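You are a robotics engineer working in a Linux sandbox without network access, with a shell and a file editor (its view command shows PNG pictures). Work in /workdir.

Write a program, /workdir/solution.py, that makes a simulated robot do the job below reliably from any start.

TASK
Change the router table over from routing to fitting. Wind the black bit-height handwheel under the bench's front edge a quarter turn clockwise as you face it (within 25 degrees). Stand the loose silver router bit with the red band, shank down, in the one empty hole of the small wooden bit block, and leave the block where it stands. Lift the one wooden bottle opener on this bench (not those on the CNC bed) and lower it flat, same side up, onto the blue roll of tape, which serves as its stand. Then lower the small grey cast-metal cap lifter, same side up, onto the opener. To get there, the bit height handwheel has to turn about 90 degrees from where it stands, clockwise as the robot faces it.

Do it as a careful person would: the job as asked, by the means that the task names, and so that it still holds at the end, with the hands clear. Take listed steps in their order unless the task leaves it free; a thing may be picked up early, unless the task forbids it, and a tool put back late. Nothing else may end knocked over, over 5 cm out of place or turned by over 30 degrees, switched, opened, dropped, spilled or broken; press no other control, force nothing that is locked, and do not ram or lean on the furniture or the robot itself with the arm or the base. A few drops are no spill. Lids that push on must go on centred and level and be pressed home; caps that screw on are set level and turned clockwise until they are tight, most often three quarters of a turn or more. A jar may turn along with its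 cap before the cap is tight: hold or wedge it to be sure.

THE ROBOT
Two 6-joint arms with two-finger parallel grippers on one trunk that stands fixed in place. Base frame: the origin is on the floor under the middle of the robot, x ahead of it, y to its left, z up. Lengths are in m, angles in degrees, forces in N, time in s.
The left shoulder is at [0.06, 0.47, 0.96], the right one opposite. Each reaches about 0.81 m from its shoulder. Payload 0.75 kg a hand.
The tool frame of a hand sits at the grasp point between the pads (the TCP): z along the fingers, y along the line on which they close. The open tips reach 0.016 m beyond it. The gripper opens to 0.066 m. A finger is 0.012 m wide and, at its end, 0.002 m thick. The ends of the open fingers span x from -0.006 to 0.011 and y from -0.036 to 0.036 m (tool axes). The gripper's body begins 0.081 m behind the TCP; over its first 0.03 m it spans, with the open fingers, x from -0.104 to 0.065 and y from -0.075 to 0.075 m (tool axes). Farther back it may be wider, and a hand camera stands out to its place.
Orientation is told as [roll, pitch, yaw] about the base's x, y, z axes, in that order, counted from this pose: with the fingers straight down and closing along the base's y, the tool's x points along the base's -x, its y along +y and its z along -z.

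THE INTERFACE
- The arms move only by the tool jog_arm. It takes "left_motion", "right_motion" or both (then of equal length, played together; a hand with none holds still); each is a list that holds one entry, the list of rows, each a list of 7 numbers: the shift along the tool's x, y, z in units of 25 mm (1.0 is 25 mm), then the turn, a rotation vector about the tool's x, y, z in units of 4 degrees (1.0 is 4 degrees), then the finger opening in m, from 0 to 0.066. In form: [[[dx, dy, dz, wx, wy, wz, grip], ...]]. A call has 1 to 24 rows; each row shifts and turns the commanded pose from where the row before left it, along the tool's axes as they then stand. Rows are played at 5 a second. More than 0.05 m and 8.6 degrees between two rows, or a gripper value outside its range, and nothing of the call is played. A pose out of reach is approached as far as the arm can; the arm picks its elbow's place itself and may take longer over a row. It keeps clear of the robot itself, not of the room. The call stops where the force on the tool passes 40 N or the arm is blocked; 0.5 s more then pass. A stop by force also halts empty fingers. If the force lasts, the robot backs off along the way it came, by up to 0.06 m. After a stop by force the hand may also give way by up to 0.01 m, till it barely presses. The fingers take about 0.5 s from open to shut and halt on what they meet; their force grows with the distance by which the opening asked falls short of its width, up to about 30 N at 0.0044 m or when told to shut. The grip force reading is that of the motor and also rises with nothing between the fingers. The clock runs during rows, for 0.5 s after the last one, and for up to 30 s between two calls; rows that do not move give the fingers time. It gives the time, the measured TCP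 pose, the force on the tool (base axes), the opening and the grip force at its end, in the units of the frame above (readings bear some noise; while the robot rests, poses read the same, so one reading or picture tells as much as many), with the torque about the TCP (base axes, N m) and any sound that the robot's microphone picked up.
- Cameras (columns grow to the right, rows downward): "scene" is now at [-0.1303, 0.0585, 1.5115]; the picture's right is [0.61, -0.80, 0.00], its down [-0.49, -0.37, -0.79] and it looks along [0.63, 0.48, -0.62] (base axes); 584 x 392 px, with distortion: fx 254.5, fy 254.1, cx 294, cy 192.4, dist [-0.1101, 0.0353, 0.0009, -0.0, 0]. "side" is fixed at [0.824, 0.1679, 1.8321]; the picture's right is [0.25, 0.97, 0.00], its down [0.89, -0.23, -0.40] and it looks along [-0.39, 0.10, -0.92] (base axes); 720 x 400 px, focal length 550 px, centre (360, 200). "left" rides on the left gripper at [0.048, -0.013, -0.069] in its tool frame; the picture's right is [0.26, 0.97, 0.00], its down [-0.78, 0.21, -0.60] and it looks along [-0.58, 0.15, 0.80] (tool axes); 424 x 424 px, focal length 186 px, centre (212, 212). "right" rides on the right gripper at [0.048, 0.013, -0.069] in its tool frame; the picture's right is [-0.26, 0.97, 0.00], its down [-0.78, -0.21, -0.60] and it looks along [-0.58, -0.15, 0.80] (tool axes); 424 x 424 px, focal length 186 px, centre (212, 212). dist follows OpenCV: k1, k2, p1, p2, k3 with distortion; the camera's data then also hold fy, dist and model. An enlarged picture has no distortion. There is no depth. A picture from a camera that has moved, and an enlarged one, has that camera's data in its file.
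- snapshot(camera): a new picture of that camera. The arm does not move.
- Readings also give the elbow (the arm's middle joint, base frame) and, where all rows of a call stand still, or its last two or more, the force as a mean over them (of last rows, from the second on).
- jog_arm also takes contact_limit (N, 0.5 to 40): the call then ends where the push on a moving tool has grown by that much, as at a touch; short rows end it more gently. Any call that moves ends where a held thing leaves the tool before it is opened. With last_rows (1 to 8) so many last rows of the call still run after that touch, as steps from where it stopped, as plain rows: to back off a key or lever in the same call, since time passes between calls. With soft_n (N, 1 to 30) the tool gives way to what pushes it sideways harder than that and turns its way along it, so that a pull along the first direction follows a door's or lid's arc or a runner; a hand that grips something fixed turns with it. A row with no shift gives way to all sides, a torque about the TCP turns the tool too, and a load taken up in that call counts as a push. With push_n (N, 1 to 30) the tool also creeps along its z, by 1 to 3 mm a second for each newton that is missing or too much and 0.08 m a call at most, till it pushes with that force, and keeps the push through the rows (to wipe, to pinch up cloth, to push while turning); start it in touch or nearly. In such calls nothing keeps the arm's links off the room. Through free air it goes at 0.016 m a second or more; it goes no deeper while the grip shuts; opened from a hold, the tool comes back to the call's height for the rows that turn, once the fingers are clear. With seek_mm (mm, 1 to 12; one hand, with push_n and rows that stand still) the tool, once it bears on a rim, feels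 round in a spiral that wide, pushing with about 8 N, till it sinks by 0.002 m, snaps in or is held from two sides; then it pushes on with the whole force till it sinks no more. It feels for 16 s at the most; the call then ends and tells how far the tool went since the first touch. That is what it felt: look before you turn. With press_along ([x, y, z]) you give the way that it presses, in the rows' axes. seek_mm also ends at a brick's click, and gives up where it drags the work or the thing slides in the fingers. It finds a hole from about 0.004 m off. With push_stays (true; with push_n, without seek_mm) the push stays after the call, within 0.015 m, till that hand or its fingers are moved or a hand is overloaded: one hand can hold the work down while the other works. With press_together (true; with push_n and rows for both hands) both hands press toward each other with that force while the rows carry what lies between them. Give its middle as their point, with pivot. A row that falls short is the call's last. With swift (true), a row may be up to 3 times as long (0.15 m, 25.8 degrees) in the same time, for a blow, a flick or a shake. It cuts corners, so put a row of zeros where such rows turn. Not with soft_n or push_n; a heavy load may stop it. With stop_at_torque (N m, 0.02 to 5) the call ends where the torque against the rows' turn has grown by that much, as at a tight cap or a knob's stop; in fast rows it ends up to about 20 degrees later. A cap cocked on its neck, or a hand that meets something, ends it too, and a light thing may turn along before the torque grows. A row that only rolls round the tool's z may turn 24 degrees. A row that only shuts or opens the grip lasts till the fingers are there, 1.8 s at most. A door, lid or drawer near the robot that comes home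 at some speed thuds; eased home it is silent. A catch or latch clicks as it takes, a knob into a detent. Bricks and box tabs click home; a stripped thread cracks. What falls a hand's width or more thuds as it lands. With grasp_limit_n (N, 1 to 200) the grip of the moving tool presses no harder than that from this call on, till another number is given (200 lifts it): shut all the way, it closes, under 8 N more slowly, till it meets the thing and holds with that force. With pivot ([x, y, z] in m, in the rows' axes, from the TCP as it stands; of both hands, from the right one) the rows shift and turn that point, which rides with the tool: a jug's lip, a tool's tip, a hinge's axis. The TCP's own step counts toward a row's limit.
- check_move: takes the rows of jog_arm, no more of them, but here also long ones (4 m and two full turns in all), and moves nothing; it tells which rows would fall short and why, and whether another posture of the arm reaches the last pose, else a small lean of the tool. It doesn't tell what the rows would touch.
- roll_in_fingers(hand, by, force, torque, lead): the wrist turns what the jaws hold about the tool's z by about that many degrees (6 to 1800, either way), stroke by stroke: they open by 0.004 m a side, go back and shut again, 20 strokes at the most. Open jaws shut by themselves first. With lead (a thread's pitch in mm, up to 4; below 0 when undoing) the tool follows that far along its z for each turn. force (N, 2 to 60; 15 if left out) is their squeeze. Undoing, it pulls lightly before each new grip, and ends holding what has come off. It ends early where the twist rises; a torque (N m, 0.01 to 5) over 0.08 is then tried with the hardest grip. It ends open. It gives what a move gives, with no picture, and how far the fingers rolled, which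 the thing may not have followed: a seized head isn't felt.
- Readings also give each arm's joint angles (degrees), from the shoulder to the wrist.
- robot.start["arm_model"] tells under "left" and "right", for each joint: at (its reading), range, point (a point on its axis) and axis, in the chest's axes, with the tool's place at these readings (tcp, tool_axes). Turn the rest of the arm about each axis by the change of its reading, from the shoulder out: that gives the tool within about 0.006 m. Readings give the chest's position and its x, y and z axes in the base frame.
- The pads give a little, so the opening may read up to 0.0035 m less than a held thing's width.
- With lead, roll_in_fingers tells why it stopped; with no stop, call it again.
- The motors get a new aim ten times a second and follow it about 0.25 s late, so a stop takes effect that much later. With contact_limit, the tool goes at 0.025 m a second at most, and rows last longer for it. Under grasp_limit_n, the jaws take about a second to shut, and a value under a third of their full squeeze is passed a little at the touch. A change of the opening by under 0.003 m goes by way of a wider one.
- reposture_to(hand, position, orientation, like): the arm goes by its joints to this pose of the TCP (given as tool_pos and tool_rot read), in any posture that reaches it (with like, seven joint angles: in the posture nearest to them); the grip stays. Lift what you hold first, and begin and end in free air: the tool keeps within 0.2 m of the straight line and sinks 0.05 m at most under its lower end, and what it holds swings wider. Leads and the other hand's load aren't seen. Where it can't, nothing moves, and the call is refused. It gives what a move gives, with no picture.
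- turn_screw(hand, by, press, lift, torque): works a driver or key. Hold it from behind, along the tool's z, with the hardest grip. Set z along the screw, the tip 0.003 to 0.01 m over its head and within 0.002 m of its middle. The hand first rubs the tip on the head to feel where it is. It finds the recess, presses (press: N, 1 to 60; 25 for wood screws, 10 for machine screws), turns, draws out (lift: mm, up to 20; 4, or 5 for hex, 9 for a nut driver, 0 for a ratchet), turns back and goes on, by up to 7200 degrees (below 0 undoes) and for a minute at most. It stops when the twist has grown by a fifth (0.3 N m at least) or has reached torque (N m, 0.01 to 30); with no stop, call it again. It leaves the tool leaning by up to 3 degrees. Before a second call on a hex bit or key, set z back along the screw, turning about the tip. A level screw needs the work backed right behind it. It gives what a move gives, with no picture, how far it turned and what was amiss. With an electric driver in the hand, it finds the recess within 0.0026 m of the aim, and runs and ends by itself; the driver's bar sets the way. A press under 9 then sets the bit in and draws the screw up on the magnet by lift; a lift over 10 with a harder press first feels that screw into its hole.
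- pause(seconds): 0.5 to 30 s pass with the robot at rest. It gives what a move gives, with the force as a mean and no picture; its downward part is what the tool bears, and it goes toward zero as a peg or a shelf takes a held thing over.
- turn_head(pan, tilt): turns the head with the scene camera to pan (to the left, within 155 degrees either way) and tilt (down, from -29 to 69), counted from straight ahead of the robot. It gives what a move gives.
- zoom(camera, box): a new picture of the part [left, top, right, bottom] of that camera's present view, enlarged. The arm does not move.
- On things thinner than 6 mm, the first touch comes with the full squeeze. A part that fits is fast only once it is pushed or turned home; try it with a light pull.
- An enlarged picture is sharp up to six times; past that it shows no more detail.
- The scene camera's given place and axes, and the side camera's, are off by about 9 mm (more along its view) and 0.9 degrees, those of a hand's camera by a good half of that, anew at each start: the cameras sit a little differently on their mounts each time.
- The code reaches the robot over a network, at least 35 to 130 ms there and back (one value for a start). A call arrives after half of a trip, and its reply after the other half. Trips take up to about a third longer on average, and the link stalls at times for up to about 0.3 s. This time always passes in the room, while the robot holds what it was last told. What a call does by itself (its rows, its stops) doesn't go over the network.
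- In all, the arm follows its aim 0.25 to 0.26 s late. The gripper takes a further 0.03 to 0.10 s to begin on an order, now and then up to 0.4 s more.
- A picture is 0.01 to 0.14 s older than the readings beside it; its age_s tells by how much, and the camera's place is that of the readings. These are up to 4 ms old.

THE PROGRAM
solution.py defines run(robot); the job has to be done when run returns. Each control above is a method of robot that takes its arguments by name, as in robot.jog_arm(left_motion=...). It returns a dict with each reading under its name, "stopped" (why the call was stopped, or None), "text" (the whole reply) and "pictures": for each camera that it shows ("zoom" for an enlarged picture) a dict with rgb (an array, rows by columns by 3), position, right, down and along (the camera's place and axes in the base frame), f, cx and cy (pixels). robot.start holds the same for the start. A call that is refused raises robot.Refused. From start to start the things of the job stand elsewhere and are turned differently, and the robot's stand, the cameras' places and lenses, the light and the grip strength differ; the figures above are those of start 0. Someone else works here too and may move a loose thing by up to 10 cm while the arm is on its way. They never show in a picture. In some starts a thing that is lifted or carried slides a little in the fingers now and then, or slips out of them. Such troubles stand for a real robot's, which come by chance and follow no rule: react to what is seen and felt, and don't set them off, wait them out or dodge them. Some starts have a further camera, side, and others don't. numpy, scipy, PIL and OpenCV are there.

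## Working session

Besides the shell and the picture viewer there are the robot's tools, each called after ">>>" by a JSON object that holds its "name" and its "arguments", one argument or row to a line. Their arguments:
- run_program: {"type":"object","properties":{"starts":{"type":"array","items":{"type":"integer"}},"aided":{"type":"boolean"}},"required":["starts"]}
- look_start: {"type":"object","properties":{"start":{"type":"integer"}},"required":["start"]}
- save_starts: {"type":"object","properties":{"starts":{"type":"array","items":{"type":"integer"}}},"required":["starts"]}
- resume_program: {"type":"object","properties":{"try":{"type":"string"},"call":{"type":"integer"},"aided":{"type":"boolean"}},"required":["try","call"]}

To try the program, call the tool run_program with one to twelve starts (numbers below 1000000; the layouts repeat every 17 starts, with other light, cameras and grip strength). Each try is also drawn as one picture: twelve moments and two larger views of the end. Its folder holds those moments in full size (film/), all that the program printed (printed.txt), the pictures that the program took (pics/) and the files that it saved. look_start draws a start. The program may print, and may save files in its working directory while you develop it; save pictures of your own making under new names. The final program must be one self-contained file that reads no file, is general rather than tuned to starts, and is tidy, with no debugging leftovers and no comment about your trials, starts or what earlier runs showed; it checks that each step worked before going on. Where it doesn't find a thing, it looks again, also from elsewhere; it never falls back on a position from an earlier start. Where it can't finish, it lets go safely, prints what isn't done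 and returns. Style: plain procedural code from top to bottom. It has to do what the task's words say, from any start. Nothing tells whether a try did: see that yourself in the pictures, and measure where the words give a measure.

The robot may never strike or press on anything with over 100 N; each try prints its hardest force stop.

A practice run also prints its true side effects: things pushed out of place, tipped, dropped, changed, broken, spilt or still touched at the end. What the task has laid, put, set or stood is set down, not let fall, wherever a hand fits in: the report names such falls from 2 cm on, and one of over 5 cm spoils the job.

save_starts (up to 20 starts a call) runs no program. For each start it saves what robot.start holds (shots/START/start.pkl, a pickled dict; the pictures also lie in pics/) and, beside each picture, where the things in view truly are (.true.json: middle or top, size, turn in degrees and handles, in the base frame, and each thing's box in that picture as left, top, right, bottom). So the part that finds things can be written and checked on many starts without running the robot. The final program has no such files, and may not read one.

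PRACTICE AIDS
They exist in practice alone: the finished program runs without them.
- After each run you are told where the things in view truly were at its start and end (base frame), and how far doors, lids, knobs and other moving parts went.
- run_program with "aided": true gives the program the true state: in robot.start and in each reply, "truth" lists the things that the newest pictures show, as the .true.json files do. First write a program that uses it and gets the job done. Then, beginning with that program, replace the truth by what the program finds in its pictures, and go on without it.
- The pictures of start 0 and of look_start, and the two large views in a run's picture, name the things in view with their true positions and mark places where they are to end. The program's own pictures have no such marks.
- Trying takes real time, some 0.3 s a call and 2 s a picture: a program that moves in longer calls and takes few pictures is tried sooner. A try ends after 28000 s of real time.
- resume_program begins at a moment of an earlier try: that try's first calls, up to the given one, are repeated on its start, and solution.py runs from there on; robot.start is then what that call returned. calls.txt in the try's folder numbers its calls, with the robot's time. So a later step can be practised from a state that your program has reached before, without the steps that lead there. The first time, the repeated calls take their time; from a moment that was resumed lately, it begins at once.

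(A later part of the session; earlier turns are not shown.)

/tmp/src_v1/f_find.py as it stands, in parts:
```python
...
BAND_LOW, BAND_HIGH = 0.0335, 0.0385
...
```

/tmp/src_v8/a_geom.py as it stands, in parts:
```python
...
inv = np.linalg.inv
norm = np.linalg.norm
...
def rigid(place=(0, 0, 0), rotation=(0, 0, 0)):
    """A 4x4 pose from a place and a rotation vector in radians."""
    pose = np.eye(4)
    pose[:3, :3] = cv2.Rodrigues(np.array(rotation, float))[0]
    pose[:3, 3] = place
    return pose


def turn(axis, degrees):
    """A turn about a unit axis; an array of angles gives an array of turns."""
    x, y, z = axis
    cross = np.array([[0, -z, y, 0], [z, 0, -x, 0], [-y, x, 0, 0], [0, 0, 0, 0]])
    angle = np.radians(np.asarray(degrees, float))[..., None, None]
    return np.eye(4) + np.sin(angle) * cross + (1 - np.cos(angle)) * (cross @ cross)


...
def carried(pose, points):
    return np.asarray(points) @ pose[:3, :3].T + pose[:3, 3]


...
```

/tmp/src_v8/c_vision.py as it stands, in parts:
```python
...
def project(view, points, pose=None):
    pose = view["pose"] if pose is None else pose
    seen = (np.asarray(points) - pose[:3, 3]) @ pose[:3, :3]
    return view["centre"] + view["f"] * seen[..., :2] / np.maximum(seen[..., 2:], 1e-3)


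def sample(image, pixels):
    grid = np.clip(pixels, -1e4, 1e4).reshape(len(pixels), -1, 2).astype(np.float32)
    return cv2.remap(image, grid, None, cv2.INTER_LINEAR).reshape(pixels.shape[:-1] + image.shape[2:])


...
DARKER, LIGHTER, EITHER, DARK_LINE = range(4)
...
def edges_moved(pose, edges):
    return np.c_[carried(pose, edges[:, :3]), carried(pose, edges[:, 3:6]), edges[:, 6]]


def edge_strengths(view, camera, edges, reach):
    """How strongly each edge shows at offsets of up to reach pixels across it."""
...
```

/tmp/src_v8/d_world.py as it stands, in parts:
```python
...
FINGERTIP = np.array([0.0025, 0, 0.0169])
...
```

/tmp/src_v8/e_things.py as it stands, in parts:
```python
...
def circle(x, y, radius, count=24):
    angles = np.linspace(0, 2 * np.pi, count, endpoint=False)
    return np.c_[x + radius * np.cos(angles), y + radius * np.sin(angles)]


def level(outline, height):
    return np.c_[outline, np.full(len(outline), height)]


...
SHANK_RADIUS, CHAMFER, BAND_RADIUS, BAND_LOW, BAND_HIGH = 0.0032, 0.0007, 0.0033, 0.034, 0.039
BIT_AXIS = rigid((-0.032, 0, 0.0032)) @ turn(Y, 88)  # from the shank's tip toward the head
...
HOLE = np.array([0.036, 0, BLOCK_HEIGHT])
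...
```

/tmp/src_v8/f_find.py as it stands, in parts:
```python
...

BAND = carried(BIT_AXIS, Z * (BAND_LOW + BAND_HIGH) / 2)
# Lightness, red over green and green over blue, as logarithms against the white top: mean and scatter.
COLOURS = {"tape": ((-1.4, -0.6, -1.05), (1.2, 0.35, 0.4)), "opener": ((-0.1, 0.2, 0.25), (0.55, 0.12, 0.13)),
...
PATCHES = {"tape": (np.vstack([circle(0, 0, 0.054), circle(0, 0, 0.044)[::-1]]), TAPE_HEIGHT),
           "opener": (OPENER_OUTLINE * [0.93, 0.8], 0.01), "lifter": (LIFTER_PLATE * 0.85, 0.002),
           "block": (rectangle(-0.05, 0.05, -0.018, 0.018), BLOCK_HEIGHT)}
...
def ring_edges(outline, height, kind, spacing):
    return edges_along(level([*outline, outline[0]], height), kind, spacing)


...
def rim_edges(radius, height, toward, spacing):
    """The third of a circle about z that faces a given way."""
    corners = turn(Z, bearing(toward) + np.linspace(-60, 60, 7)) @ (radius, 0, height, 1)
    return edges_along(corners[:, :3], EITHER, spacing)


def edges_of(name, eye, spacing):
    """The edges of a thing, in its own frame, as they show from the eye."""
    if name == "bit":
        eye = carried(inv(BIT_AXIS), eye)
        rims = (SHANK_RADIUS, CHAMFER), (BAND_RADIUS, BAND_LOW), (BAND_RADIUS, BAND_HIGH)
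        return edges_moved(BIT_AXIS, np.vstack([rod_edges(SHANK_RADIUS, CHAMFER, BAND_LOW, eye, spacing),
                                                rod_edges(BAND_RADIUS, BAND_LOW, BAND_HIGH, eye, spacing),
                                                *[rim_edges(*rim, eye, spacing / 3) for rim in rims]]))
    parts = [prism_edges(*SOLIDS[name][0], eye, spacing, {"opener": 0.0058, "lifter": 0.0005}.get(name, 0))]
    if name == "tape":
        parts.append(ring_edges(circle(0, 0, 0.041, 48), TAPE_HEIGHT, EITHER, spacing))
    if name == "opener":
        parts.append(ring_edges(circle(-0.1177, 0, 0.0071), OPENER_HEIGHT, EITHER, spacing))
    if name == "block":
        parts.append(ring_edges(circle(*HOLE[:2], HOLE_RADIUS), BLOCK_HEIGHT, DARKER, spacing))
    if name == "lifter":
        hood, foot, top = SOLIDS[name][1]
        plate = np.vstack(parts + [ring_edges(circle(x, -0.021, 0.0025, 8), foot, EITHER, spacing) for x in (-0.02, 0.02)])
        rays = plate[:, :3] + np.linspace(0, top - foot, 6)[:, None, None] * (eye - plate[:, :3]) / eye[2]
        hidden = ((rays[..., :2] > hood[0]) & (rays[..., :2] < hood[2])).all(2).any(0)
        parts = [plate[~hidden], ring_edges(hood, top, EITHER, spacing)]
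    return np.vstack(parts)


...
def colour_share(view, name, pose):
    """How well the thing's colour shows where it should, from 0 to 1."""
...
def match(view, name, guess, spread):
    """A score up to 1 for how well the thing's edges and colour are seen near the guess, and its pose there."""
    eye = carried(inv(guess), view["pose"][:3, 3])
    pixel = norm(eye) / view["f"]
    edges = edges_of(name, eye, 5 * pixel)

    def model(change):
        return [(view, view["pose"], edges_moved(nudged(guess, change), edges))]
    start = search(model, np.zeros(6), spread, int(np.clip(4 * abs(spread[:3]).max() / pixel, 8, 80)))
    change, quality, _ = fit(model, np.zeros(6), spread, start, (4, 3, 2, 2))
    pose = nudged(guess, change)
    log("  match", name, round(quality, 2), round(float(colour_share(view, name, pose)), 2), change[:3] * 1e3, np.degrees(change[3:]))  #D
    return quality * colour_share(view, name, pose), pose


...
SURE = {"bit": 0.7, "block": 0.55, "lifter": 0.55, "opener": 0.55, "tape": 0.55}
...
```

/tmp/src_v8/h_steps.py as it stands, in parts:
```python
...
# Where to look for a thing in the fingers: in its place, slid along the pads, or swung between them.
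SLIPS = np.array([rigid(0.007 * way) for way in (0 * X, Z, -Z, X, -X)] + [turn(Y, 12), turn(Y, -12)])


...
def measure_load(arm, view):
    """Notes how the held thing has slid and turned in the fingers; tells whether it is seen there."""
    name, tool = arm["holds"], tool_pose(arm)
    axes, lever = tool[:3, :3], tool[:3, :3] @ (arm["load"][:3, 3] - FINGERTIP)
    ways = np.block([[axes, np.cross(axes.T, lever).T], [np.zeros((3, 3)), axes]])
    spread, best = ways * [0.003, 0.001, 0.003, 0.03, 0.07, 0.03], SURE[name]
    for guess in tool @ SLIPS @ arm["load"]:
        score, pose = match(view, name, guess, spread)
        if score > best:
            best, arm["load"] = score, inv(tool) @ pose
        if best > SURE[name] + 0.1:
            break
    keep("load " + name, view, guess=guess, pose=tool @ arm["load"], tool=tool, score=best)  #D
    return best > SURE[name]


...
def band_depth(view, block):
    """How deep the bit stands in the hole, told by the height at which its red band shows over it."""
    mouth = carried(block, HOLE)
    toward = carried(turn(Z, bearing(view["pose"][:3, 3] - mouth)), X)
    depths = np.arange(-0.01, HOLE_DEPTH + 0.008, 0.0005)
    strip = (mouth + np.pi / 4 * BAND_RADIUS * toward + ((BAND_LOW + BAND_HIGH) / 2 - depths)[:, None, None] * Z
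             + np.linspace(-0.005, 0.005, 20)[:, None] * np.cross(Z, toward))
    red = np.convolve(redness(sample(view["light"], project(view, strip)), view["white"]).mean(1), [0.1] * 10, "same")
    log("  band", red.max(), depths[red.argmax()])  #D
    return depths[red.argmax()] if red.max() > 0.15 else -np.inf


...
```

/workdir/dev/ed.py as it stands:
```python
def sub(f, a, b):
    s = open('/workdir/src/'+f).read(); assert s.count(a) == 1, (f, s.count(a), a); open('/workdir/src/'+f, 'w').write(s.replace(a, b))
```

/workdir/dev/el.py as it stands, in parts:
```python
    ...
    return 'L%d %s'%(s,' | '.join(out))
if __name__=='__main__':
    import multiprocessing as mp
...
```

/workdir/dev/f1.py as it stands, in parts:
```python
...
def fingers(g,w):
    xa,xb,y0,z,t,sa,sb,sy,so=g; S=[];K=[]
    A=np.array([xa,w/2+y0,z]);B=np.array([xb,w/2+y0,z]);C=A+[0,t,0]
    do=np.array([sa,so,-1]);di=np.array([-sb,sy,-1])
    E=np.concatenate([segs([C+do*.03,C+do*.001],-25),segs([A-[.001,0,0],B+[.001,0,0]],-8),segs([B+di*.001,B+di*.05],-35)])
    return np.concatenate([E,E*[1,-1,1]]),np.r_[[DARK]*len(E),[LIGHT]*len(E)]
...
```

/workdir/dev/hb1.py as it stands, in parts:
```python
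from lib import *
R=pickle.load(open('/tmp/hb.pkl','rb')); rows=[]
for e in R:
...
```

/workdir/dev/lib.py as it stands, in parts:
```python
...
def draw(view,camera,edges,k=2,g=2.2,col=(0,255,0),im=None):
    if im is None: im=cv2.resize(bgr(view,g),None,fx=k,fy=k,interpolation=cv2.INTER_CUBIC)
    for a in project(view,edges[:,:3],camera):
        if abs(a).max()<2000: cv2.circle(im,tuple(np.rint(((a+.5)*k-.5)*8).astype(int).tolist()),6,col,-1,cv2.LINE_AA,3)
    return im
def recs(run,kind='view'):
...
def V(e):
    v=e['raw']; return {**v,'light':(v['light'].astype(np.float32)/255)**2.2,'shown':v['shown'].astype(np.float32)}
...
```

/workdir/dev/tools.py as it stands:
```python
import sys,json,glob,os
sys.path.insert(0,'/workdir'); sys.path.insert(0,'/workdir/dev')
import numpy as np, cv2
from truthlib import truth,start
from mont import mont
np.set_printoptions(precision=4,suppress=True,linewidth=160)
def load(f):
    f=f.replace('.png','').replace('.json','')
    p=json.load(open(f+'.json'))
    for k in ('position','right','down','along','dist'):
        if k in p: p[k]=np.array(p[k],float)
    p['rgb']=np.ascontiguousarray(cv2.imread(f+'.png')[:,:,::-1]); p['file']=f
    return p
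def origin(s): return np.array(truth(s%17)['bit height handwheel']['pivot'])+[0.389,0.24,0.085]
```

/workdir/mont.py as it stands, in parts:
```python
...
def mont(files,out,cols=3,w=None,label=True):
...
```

```bash
cd /workdir/dev; cat > /tmp/p1.py <<'E'
from ed import sub
sub('f_find.py','''    if name == "bit":
        points, test = BAND + level(circle(0, 0, 0.0005), 0), redness
    else:
        points, test = ring_edges(*PATCHES[name], EITHER, 0.002)[:, :3], functools.partial(likeness, name)
    pixels = project(view, carried(pose, points[:, None]))
    shown = sample(view["shown"], pixels)
    return min(1, (test(sample(view["light"], pixels), view["white"]) * shown).sum() / (shown.sum() + 0.1) / 0.3)
''','''    if name == "bit":
        pose, test = pose @ BIT_AXIS, redness
        patch = rim_edges(BAND_RADIUS, BAND_MIDDLE, carried(inv(pose), view["pose"][:3, 3]), 0.001)
    else:
        patch, test = ring_edges(*PATCHES[name], EITHER, 0.002), functools.partial(likeness, name)
    pixels = project(view, carried(pose, patch[:, None, :3]))
    shown = sample(view["shown"], pixels)
    return min(1, (test(sample(view["light"], pixels), view["white"]) * shown).sum() / (shown.sum() + 0.1) / 0.3)


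def tip_share(view, axis):
    """How clearly the shank ends where it should, from 0.5 to 1."""
    rim = rim_edges(SHANK_RADIUS, CHAMFER, carried(inv(axis), view["pose"][:3, 3]), 0.0005)
    strength = np.nan_to_num(edge_strengths(view, view["pose"], edges_moved(axis, rim), 1)[2])
    return np.interp(np.median(strength.max(1)), (0.015, 0.035), (0.5, 1))
''')
sub('f_find.py','''    return quality * colour_share(view, name, pose), pose
''','''    quality *= tip_share(view, pose @ BIT_AXIS) if name == "bit" else 1
    return quality * colour_share(view, name, pose), pose
''')
sub('f_find.py','''BAND = carried(BIT_AXIS, Z * (BAND_LOW + BAND_HIGH) / 2)
''','''BAND_MIDDLE = (BAND_LOW + BAND_HIGH) / 2
BAND = carried(BIT_AXIS, BAND_MIDDLE * Z)
''')
sub('h_steps.py','((BAND_LOW + BAND_HIGH) / 2 - depths)','(BAND_MIDDLE - depths)')
sub('h_steps.py','''SLIPS = np.array([rigid(0.007 * way) for way in (0 * X, Z, -Z, X, -X)] + [turn(Y, 12), turn(Y, -12)])''',
'''SLIPS = np.array([rigid(0.007 * way) for way in (0 * X, Z, -Z, X, -X)]
                 + [*(rigid(FINGERTIP) @ turn(Y, (10, -10, 20, -20, 30, -30, 40, -40)) @ rigid(-FINGERTIP))])''')
E
python3 - < /tmp/p1.py; cd ..; cat > dev/hb2.py <<'E'
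from lib import *
import multiprocessing as mp
cv2.setNumThreads(0)
R=pickle.load(open('/tmp/hb.pkl','rb'))
import lib
def meas(v,tool,load):
    lib.tool_pose=lambda arm: tool
    arm=dict(holds='bit',load=load); out={}
    lib.keep=lambda tag,view,**k: out.update(k)
    measure_load(arm,v); return out['score'],arm['load']
def one(i):
    e=R[i]; v=V(e); tool=e['tool']; load=inv(tool)@e['pose']
    s,l=meas(v,tool,load)
    rim=rim_edges(SHANK_RADIUS, CHAMFER, carried(inv(tool@l@BIT_AXIS), v["pose"][:3, 3]), 0.0005)
    st=np.median(np.nan_to_num(edge_strengths(v, v["pose"], edges_moved(tool@l@BIT_AXIS, rim), 1)[2]).max(1))
    rng=np.random.default_rng(i); a=rng.uniform(-35,35); d=rng.uniform(-.005,.005,3)*[1,0,1]
    s2,l2=meas(v,tool,rigid(FINGERTIP+d-.004*Z)@turn(Y,a)@rigid(.004*Z-FINGERTIP)@l) if i%3==0 else (np.nan,l)
    tip=lambda l:(l@BIT_AXIS)[:3,3]
    return [i,e['score'],s,norm(tip(l)-tip(load))*1e3,st,a,s2,norm(tip(l)-tip(l2))*1e3],l,l2
if __name__=='__main__':
    t=time.time(); out=mp.Pool(2).map(one,range(len(R)),8); pickle.dump(out,open('/tmp/hb2.pkl','wb')); r=np.array([o[0] for o in out]); print(time.time()-t)
    print('score',np.histogram(r[:,2],[0,.551,.6,.65,.701,.75,.8,.85,.9,.95,1.01])[0])
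    print('moved',np.histogram(r[:,3],[0,.5,1,2,4,8,99])[0])
    print('tip strength of good',np.percentile(r[r[:,1]>.9,4],[0,1,5,25,50]))
    p=r[np.isfinite(r[:,6])&(r[:,2]>.7001)]
    print('perturbed',len(p),'unseen',(p[:,6]<=SURE['bit']+1e-4).sum(),'err',np.histogram(p[p[:,6]>SURE['bit']+1e-4,7],[0,.5,1,2,4,8,99])[0])
E
OMP_NUM_THREADS=1 python3 dev/hb2.py
```

```text
51.15989875793457
score [  0   0   0  30   7  16  34  61 148 506]
moved [669  45  32  10  27  19]
tip strength of good [0.0374 0.0694 0.0961 0.167  0.2231]
perturbed 260 unseen 13 err [146  26  23  22  22   8]
```

```bash
cd /workdir; cat > dev/hb3.py <<'E'
from lib import *
R=pickle.load(open('/tmp/hb.pkl','rb')); out=pickle.load(open('/tmp/hb2.pkl','rb')); ims=[]
for r,l,l2 in out:
    e=R[int(r[0])]
    eye=carried(inv(e['pose']@BIT_AXIS),e['raw']['pose'][:3,3]); obl=np.degrees(np.arctan2(eye[2]-0.0365,norm(eye[:2])))
    if eval(sys.argv[1]):
        v=V(e); im=None
        for L,c in ((l2,(255,0,255)),(l,(0,255,0))):
            p=e['tool']@L; im=draw(v,v['pose'],edges_moved(p,edges_of('bit',carried(inv(p),v['pose'][:3,3]),0.002)),k=1,col=c,im=im)
        x=int(np.clip(project(v,p[:3,3])[0],80,424-80)); im=np.ascontiguousarray(im[:,x-80:x+80])
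        cv2.putText(im,e['run'].replace('start','')+' %d'%e['call'],(2,12),0,0.4,(0,0,255),1)
        cv2.putText(im,'%.2f %.2f %.2f %.1f'%(r[2],r[4],r[6],r[7]),(2,26),0,0.4,(0,0,255),1); ims.append(im)
print(len(ims)); mont(ims[:33],'v/a.png',11,160)
E
OMP_NUM_THREADS=1 python3 dev/hb3.py 'r[2]<.7001'
```

```text
30
```

View /workdir/v/a.png

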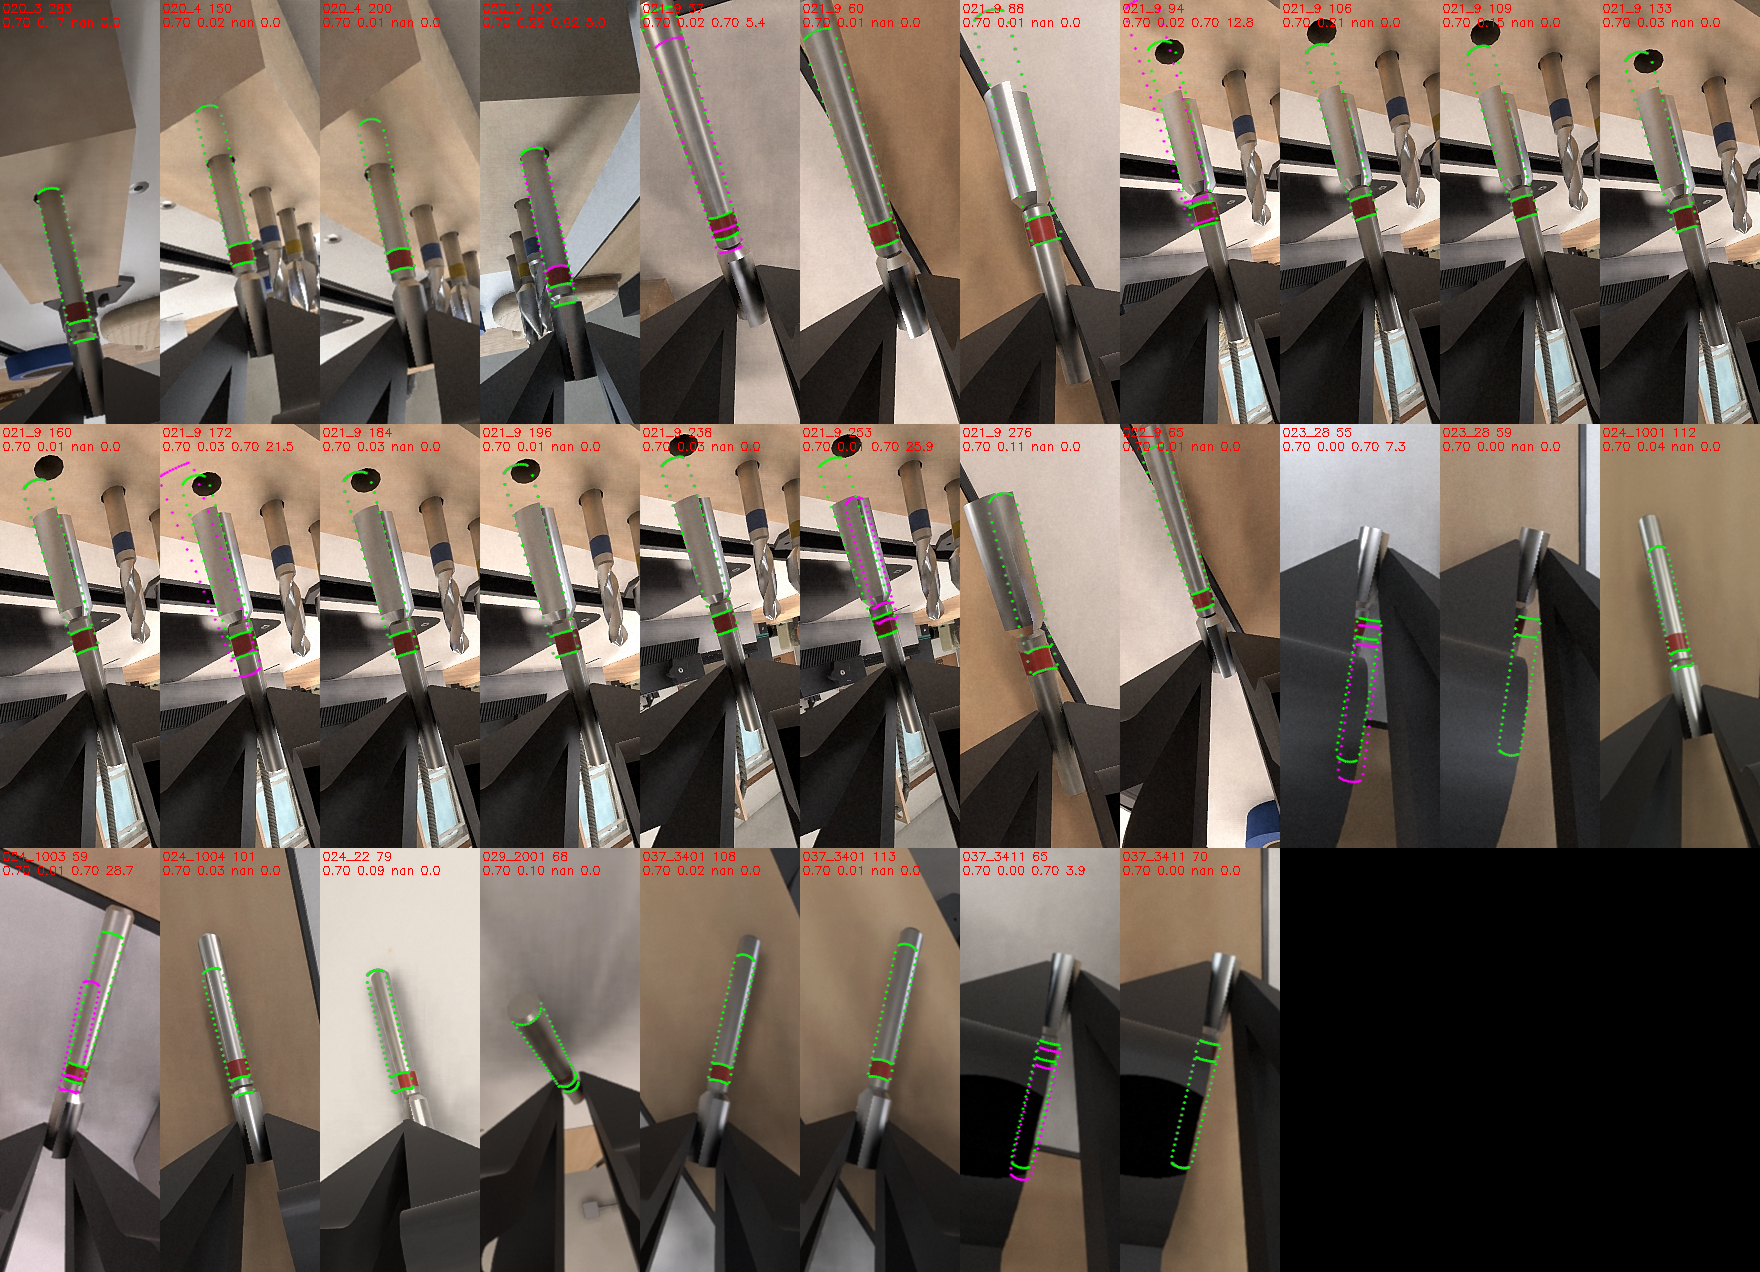

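```bash
cd /workdir/dev; cat > /tmp/p1.py <<'E'
from ed import sub
sub('f_find.py','(0.015, 0.035), (0.5, 1))','(0.03, 0.06), (0.5, 1))')
sub('h_steps.py','''    """Notes how the held thing has slid and turned in the fingers; tells whether it is seen there."""''','''    """Notes how the held thing has slid and turned in the fingers."""''')
sub('h_steps.py','0.07, 0.03], SURE[name]','0.07, 0.03], min(SURE.values())')
sub('h_steps.py','''score=best)  #D
    return best > SURE[name]
''','''score=best)  #D
''')
E
python3 - < /tmp/p1.py; cd ..; grep -n "measure_load" src/*.py; sed -i "s/SURE\['bit'\]+1e-4/.5501/g; s/(r\[:,2\]>.7001)/(r[:,2]>.8)/" dev/hb2.py; OMP_NUM_THREADS=1 python3 dev/hb2.py;  OMP_NUM_THREADS=1 python3 dev/hb3.py 'r[2]>.8 and r[7]>3'
```

```text
src/h_steps.py:29:def measure_load(arm, view):
src/h_steps.py:47:        measure_load(arm, zoom(view, (tool_pose(arm) @ arm["load"])[:3, 3], 0.13) if arm["holds"] == "bit" else view)
src/h_steps.py:359:        measure_load(arm, close)
57.0625159740448
score [ 13   3   8   9   6  18  31  61 148 505]
moved [653  44  34  11  28  32]
tip strength of good [0.     0.0694 0.0958 0.167  0.2231]
perturbed 245 unseen 9 err [146  25  19  21  18   7]
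45
```

View /workdir/v/a.png

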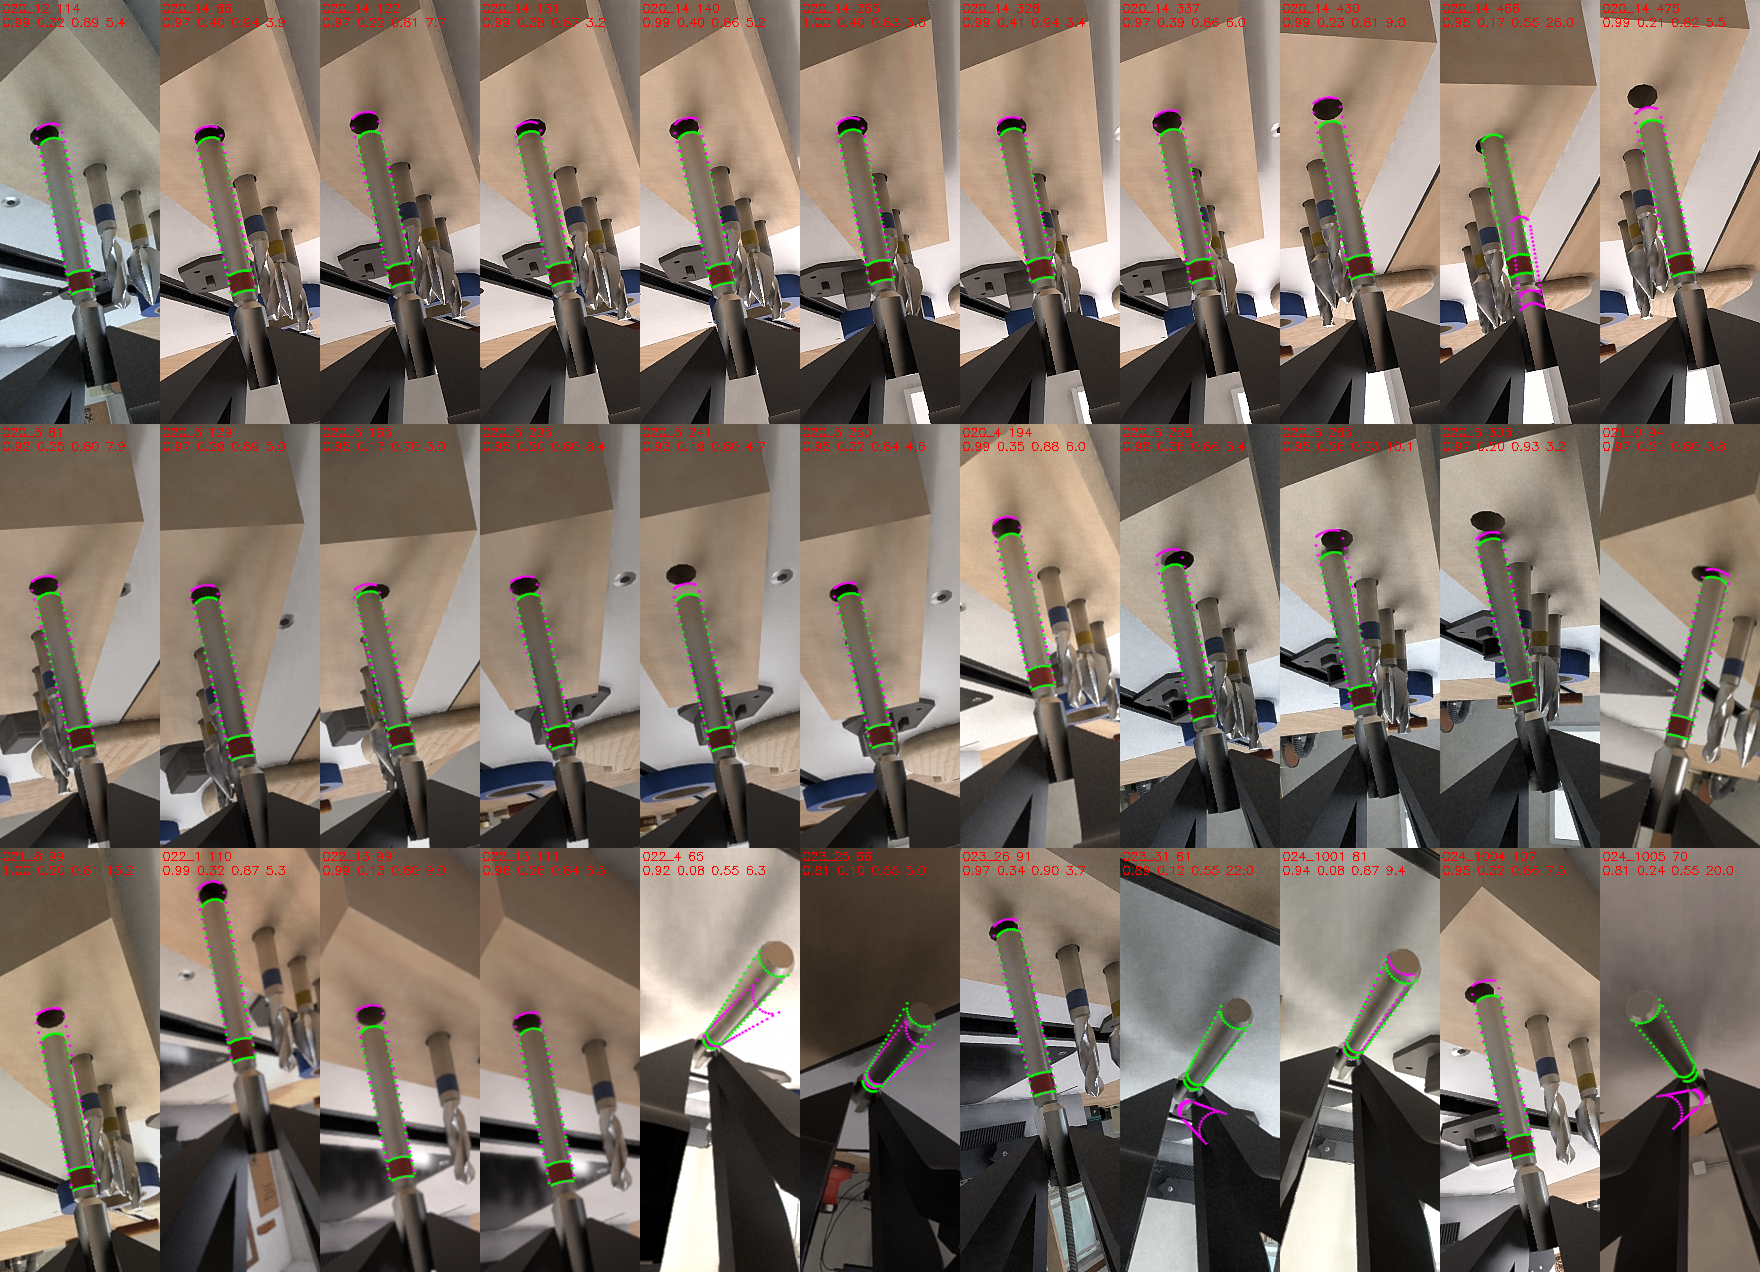

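```bash
cd /workdir/dev; cat > /tmp/p1.py <<'E'
from ed import sub
sub('h_steps.py','''            best, arm["load"] = score, inv(tool) @ pose
        if best > SURE[name] + 0.1:
''','''            best, arm["load"] = score + 0.02, inv(tool) @ pose
        if best > (0.97 if name == "bit" else 0.67):
''')
E
python3 - < /tmp/p1.py; cd ..; OMP_NUM_THREADS=1 python3 dev/hb2.py;  OMP_NUM_THREADS=1 python3 dev/hb3.py '(r[2]>.8 and r[7]>3 and r[6]>.56 or r[3]>2 and r[1]>.8) and obl>-40'
```

```text
82.51713728904724
score [ 13   1   6   8   7  14  22  35  71 540]
moved [625  62  45  13  25  32]
tip strength of good [0.     0.0694 0.0967 0.1655 0.2228]
perturbed 249 unseen 9 err [172  37  15   8   5   3]
20
```

View /workdir/v/a.png

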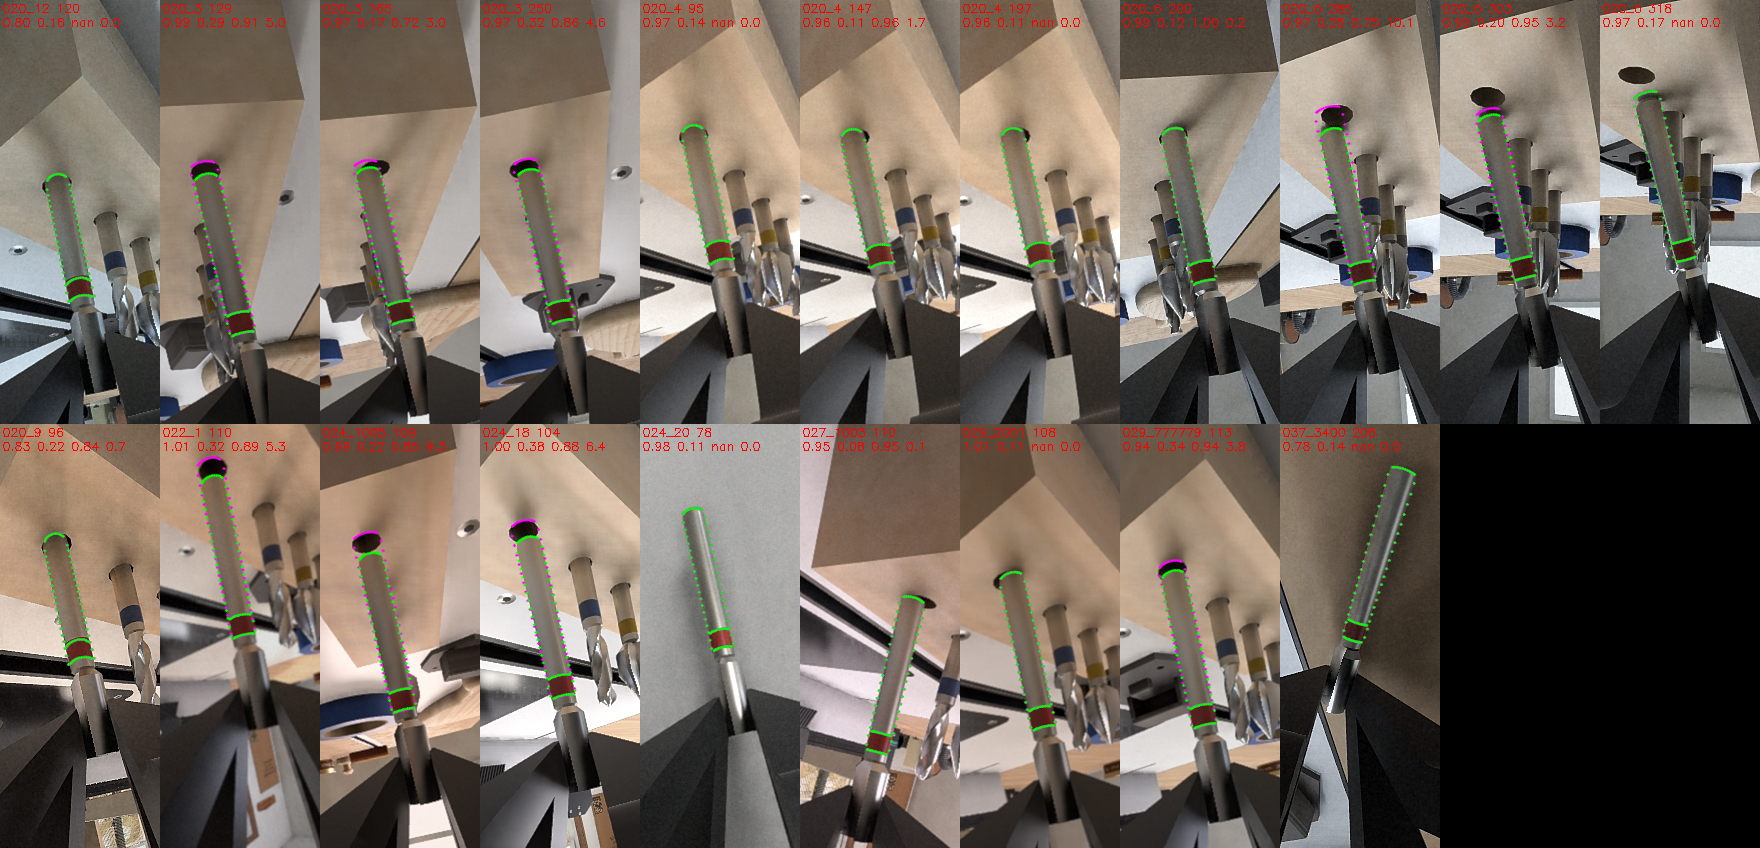

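```bash
cd /workdir; cat > dev/hb4.py <<'E'
from lib import *
R=pickle.load(open('/tmp/hb.pkl','rb')); out=pickle.load(open('/tmp/hb2.pkl','rb'))
S={}
for r,l,l2 in out:
    e=R[int(r[0])]
    if r[3]>1.3 and abs((e['pose']@BIT_AXIS)[2,2])>.7 and e['run']!='021_start9':
        if e['run'] not in S: S[e['run']]={x['call']:x['pose'] for x in recs(e['run']) if x['tag']=='sight'}
        b=S[e['run']].get(e['call'])
        if b is None: continue
        prev=R[int(r[0])-1]; 
        f=lambda p:(((inv(b)@p@BIT_AXIS)[:3,3]-HOLE)*1e3).round(1)
        print(e['run'],e['call'],'prior',f(e['tool']@inv(prev['tool'])@prev['pose']),'old %.2f'%r[1],f(e['pose']),'new %.2f'%(r[2]-.02),f(e['tool']@l))
E
OMP_NUM_THREADS=1 python3 dev/hb4.py
```

```text
022_start6 99 prior [-1.3  1.9  9. ] old 0.88 [-0.7  1.4  9.2] new 0.95 [ 0.3  1.2 10. ]
024_start1003 98 prior [ 3.8 -0.2  5. ] old 0.00 [ 8.1 -4.4  4.6] new 0.98 [ 9.4 -5.4 -0.2]
024_start1003 101 prior [ 2.9 -1.7  4.5] old 0.00 [ 3.3 -2.5  4.6] new 0.98 [ 4.1 -3.2 -0.4]
024_start1003 104 prior [ 2.5 -5.1  4.7] old 0.00 [ 1.6 -4.3  4.8] new 0.97 [ 3.8 -6.2 -0.1]
024_start1003 119 prior [ 1.4  0.3 -0.2] old 0.90 [ 2.1 -0.3 -0.2] new 0.98 [ 1.   0.7 -0. ]
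027_start1003 110 prior [ 1.5  1.6 -0.1] old 0.88 [ 3.9 -0.2 -0.2] new 0.93 [ 1.4  1.8 -0.1]
029_start2001 108 prior [ 0.1 -1.4 -0.1] old 0.92 [ 1.8 -2.4 -0.3] new 0.99 [ 0.1 -1.3 -0.1]
037_start3401 164 prior [ 3.  -1.8  8.2] old 0.70 [ 3.  -1.8  8.2] new 0.98 [ 4.1 23.3 10.2]
037_start3401 168 prior [ 1.  -0.1  3.6] old 0.76 [ 2.5 21.9  1.7] new 0.98 [ 2.1 27.6  4.1]
```

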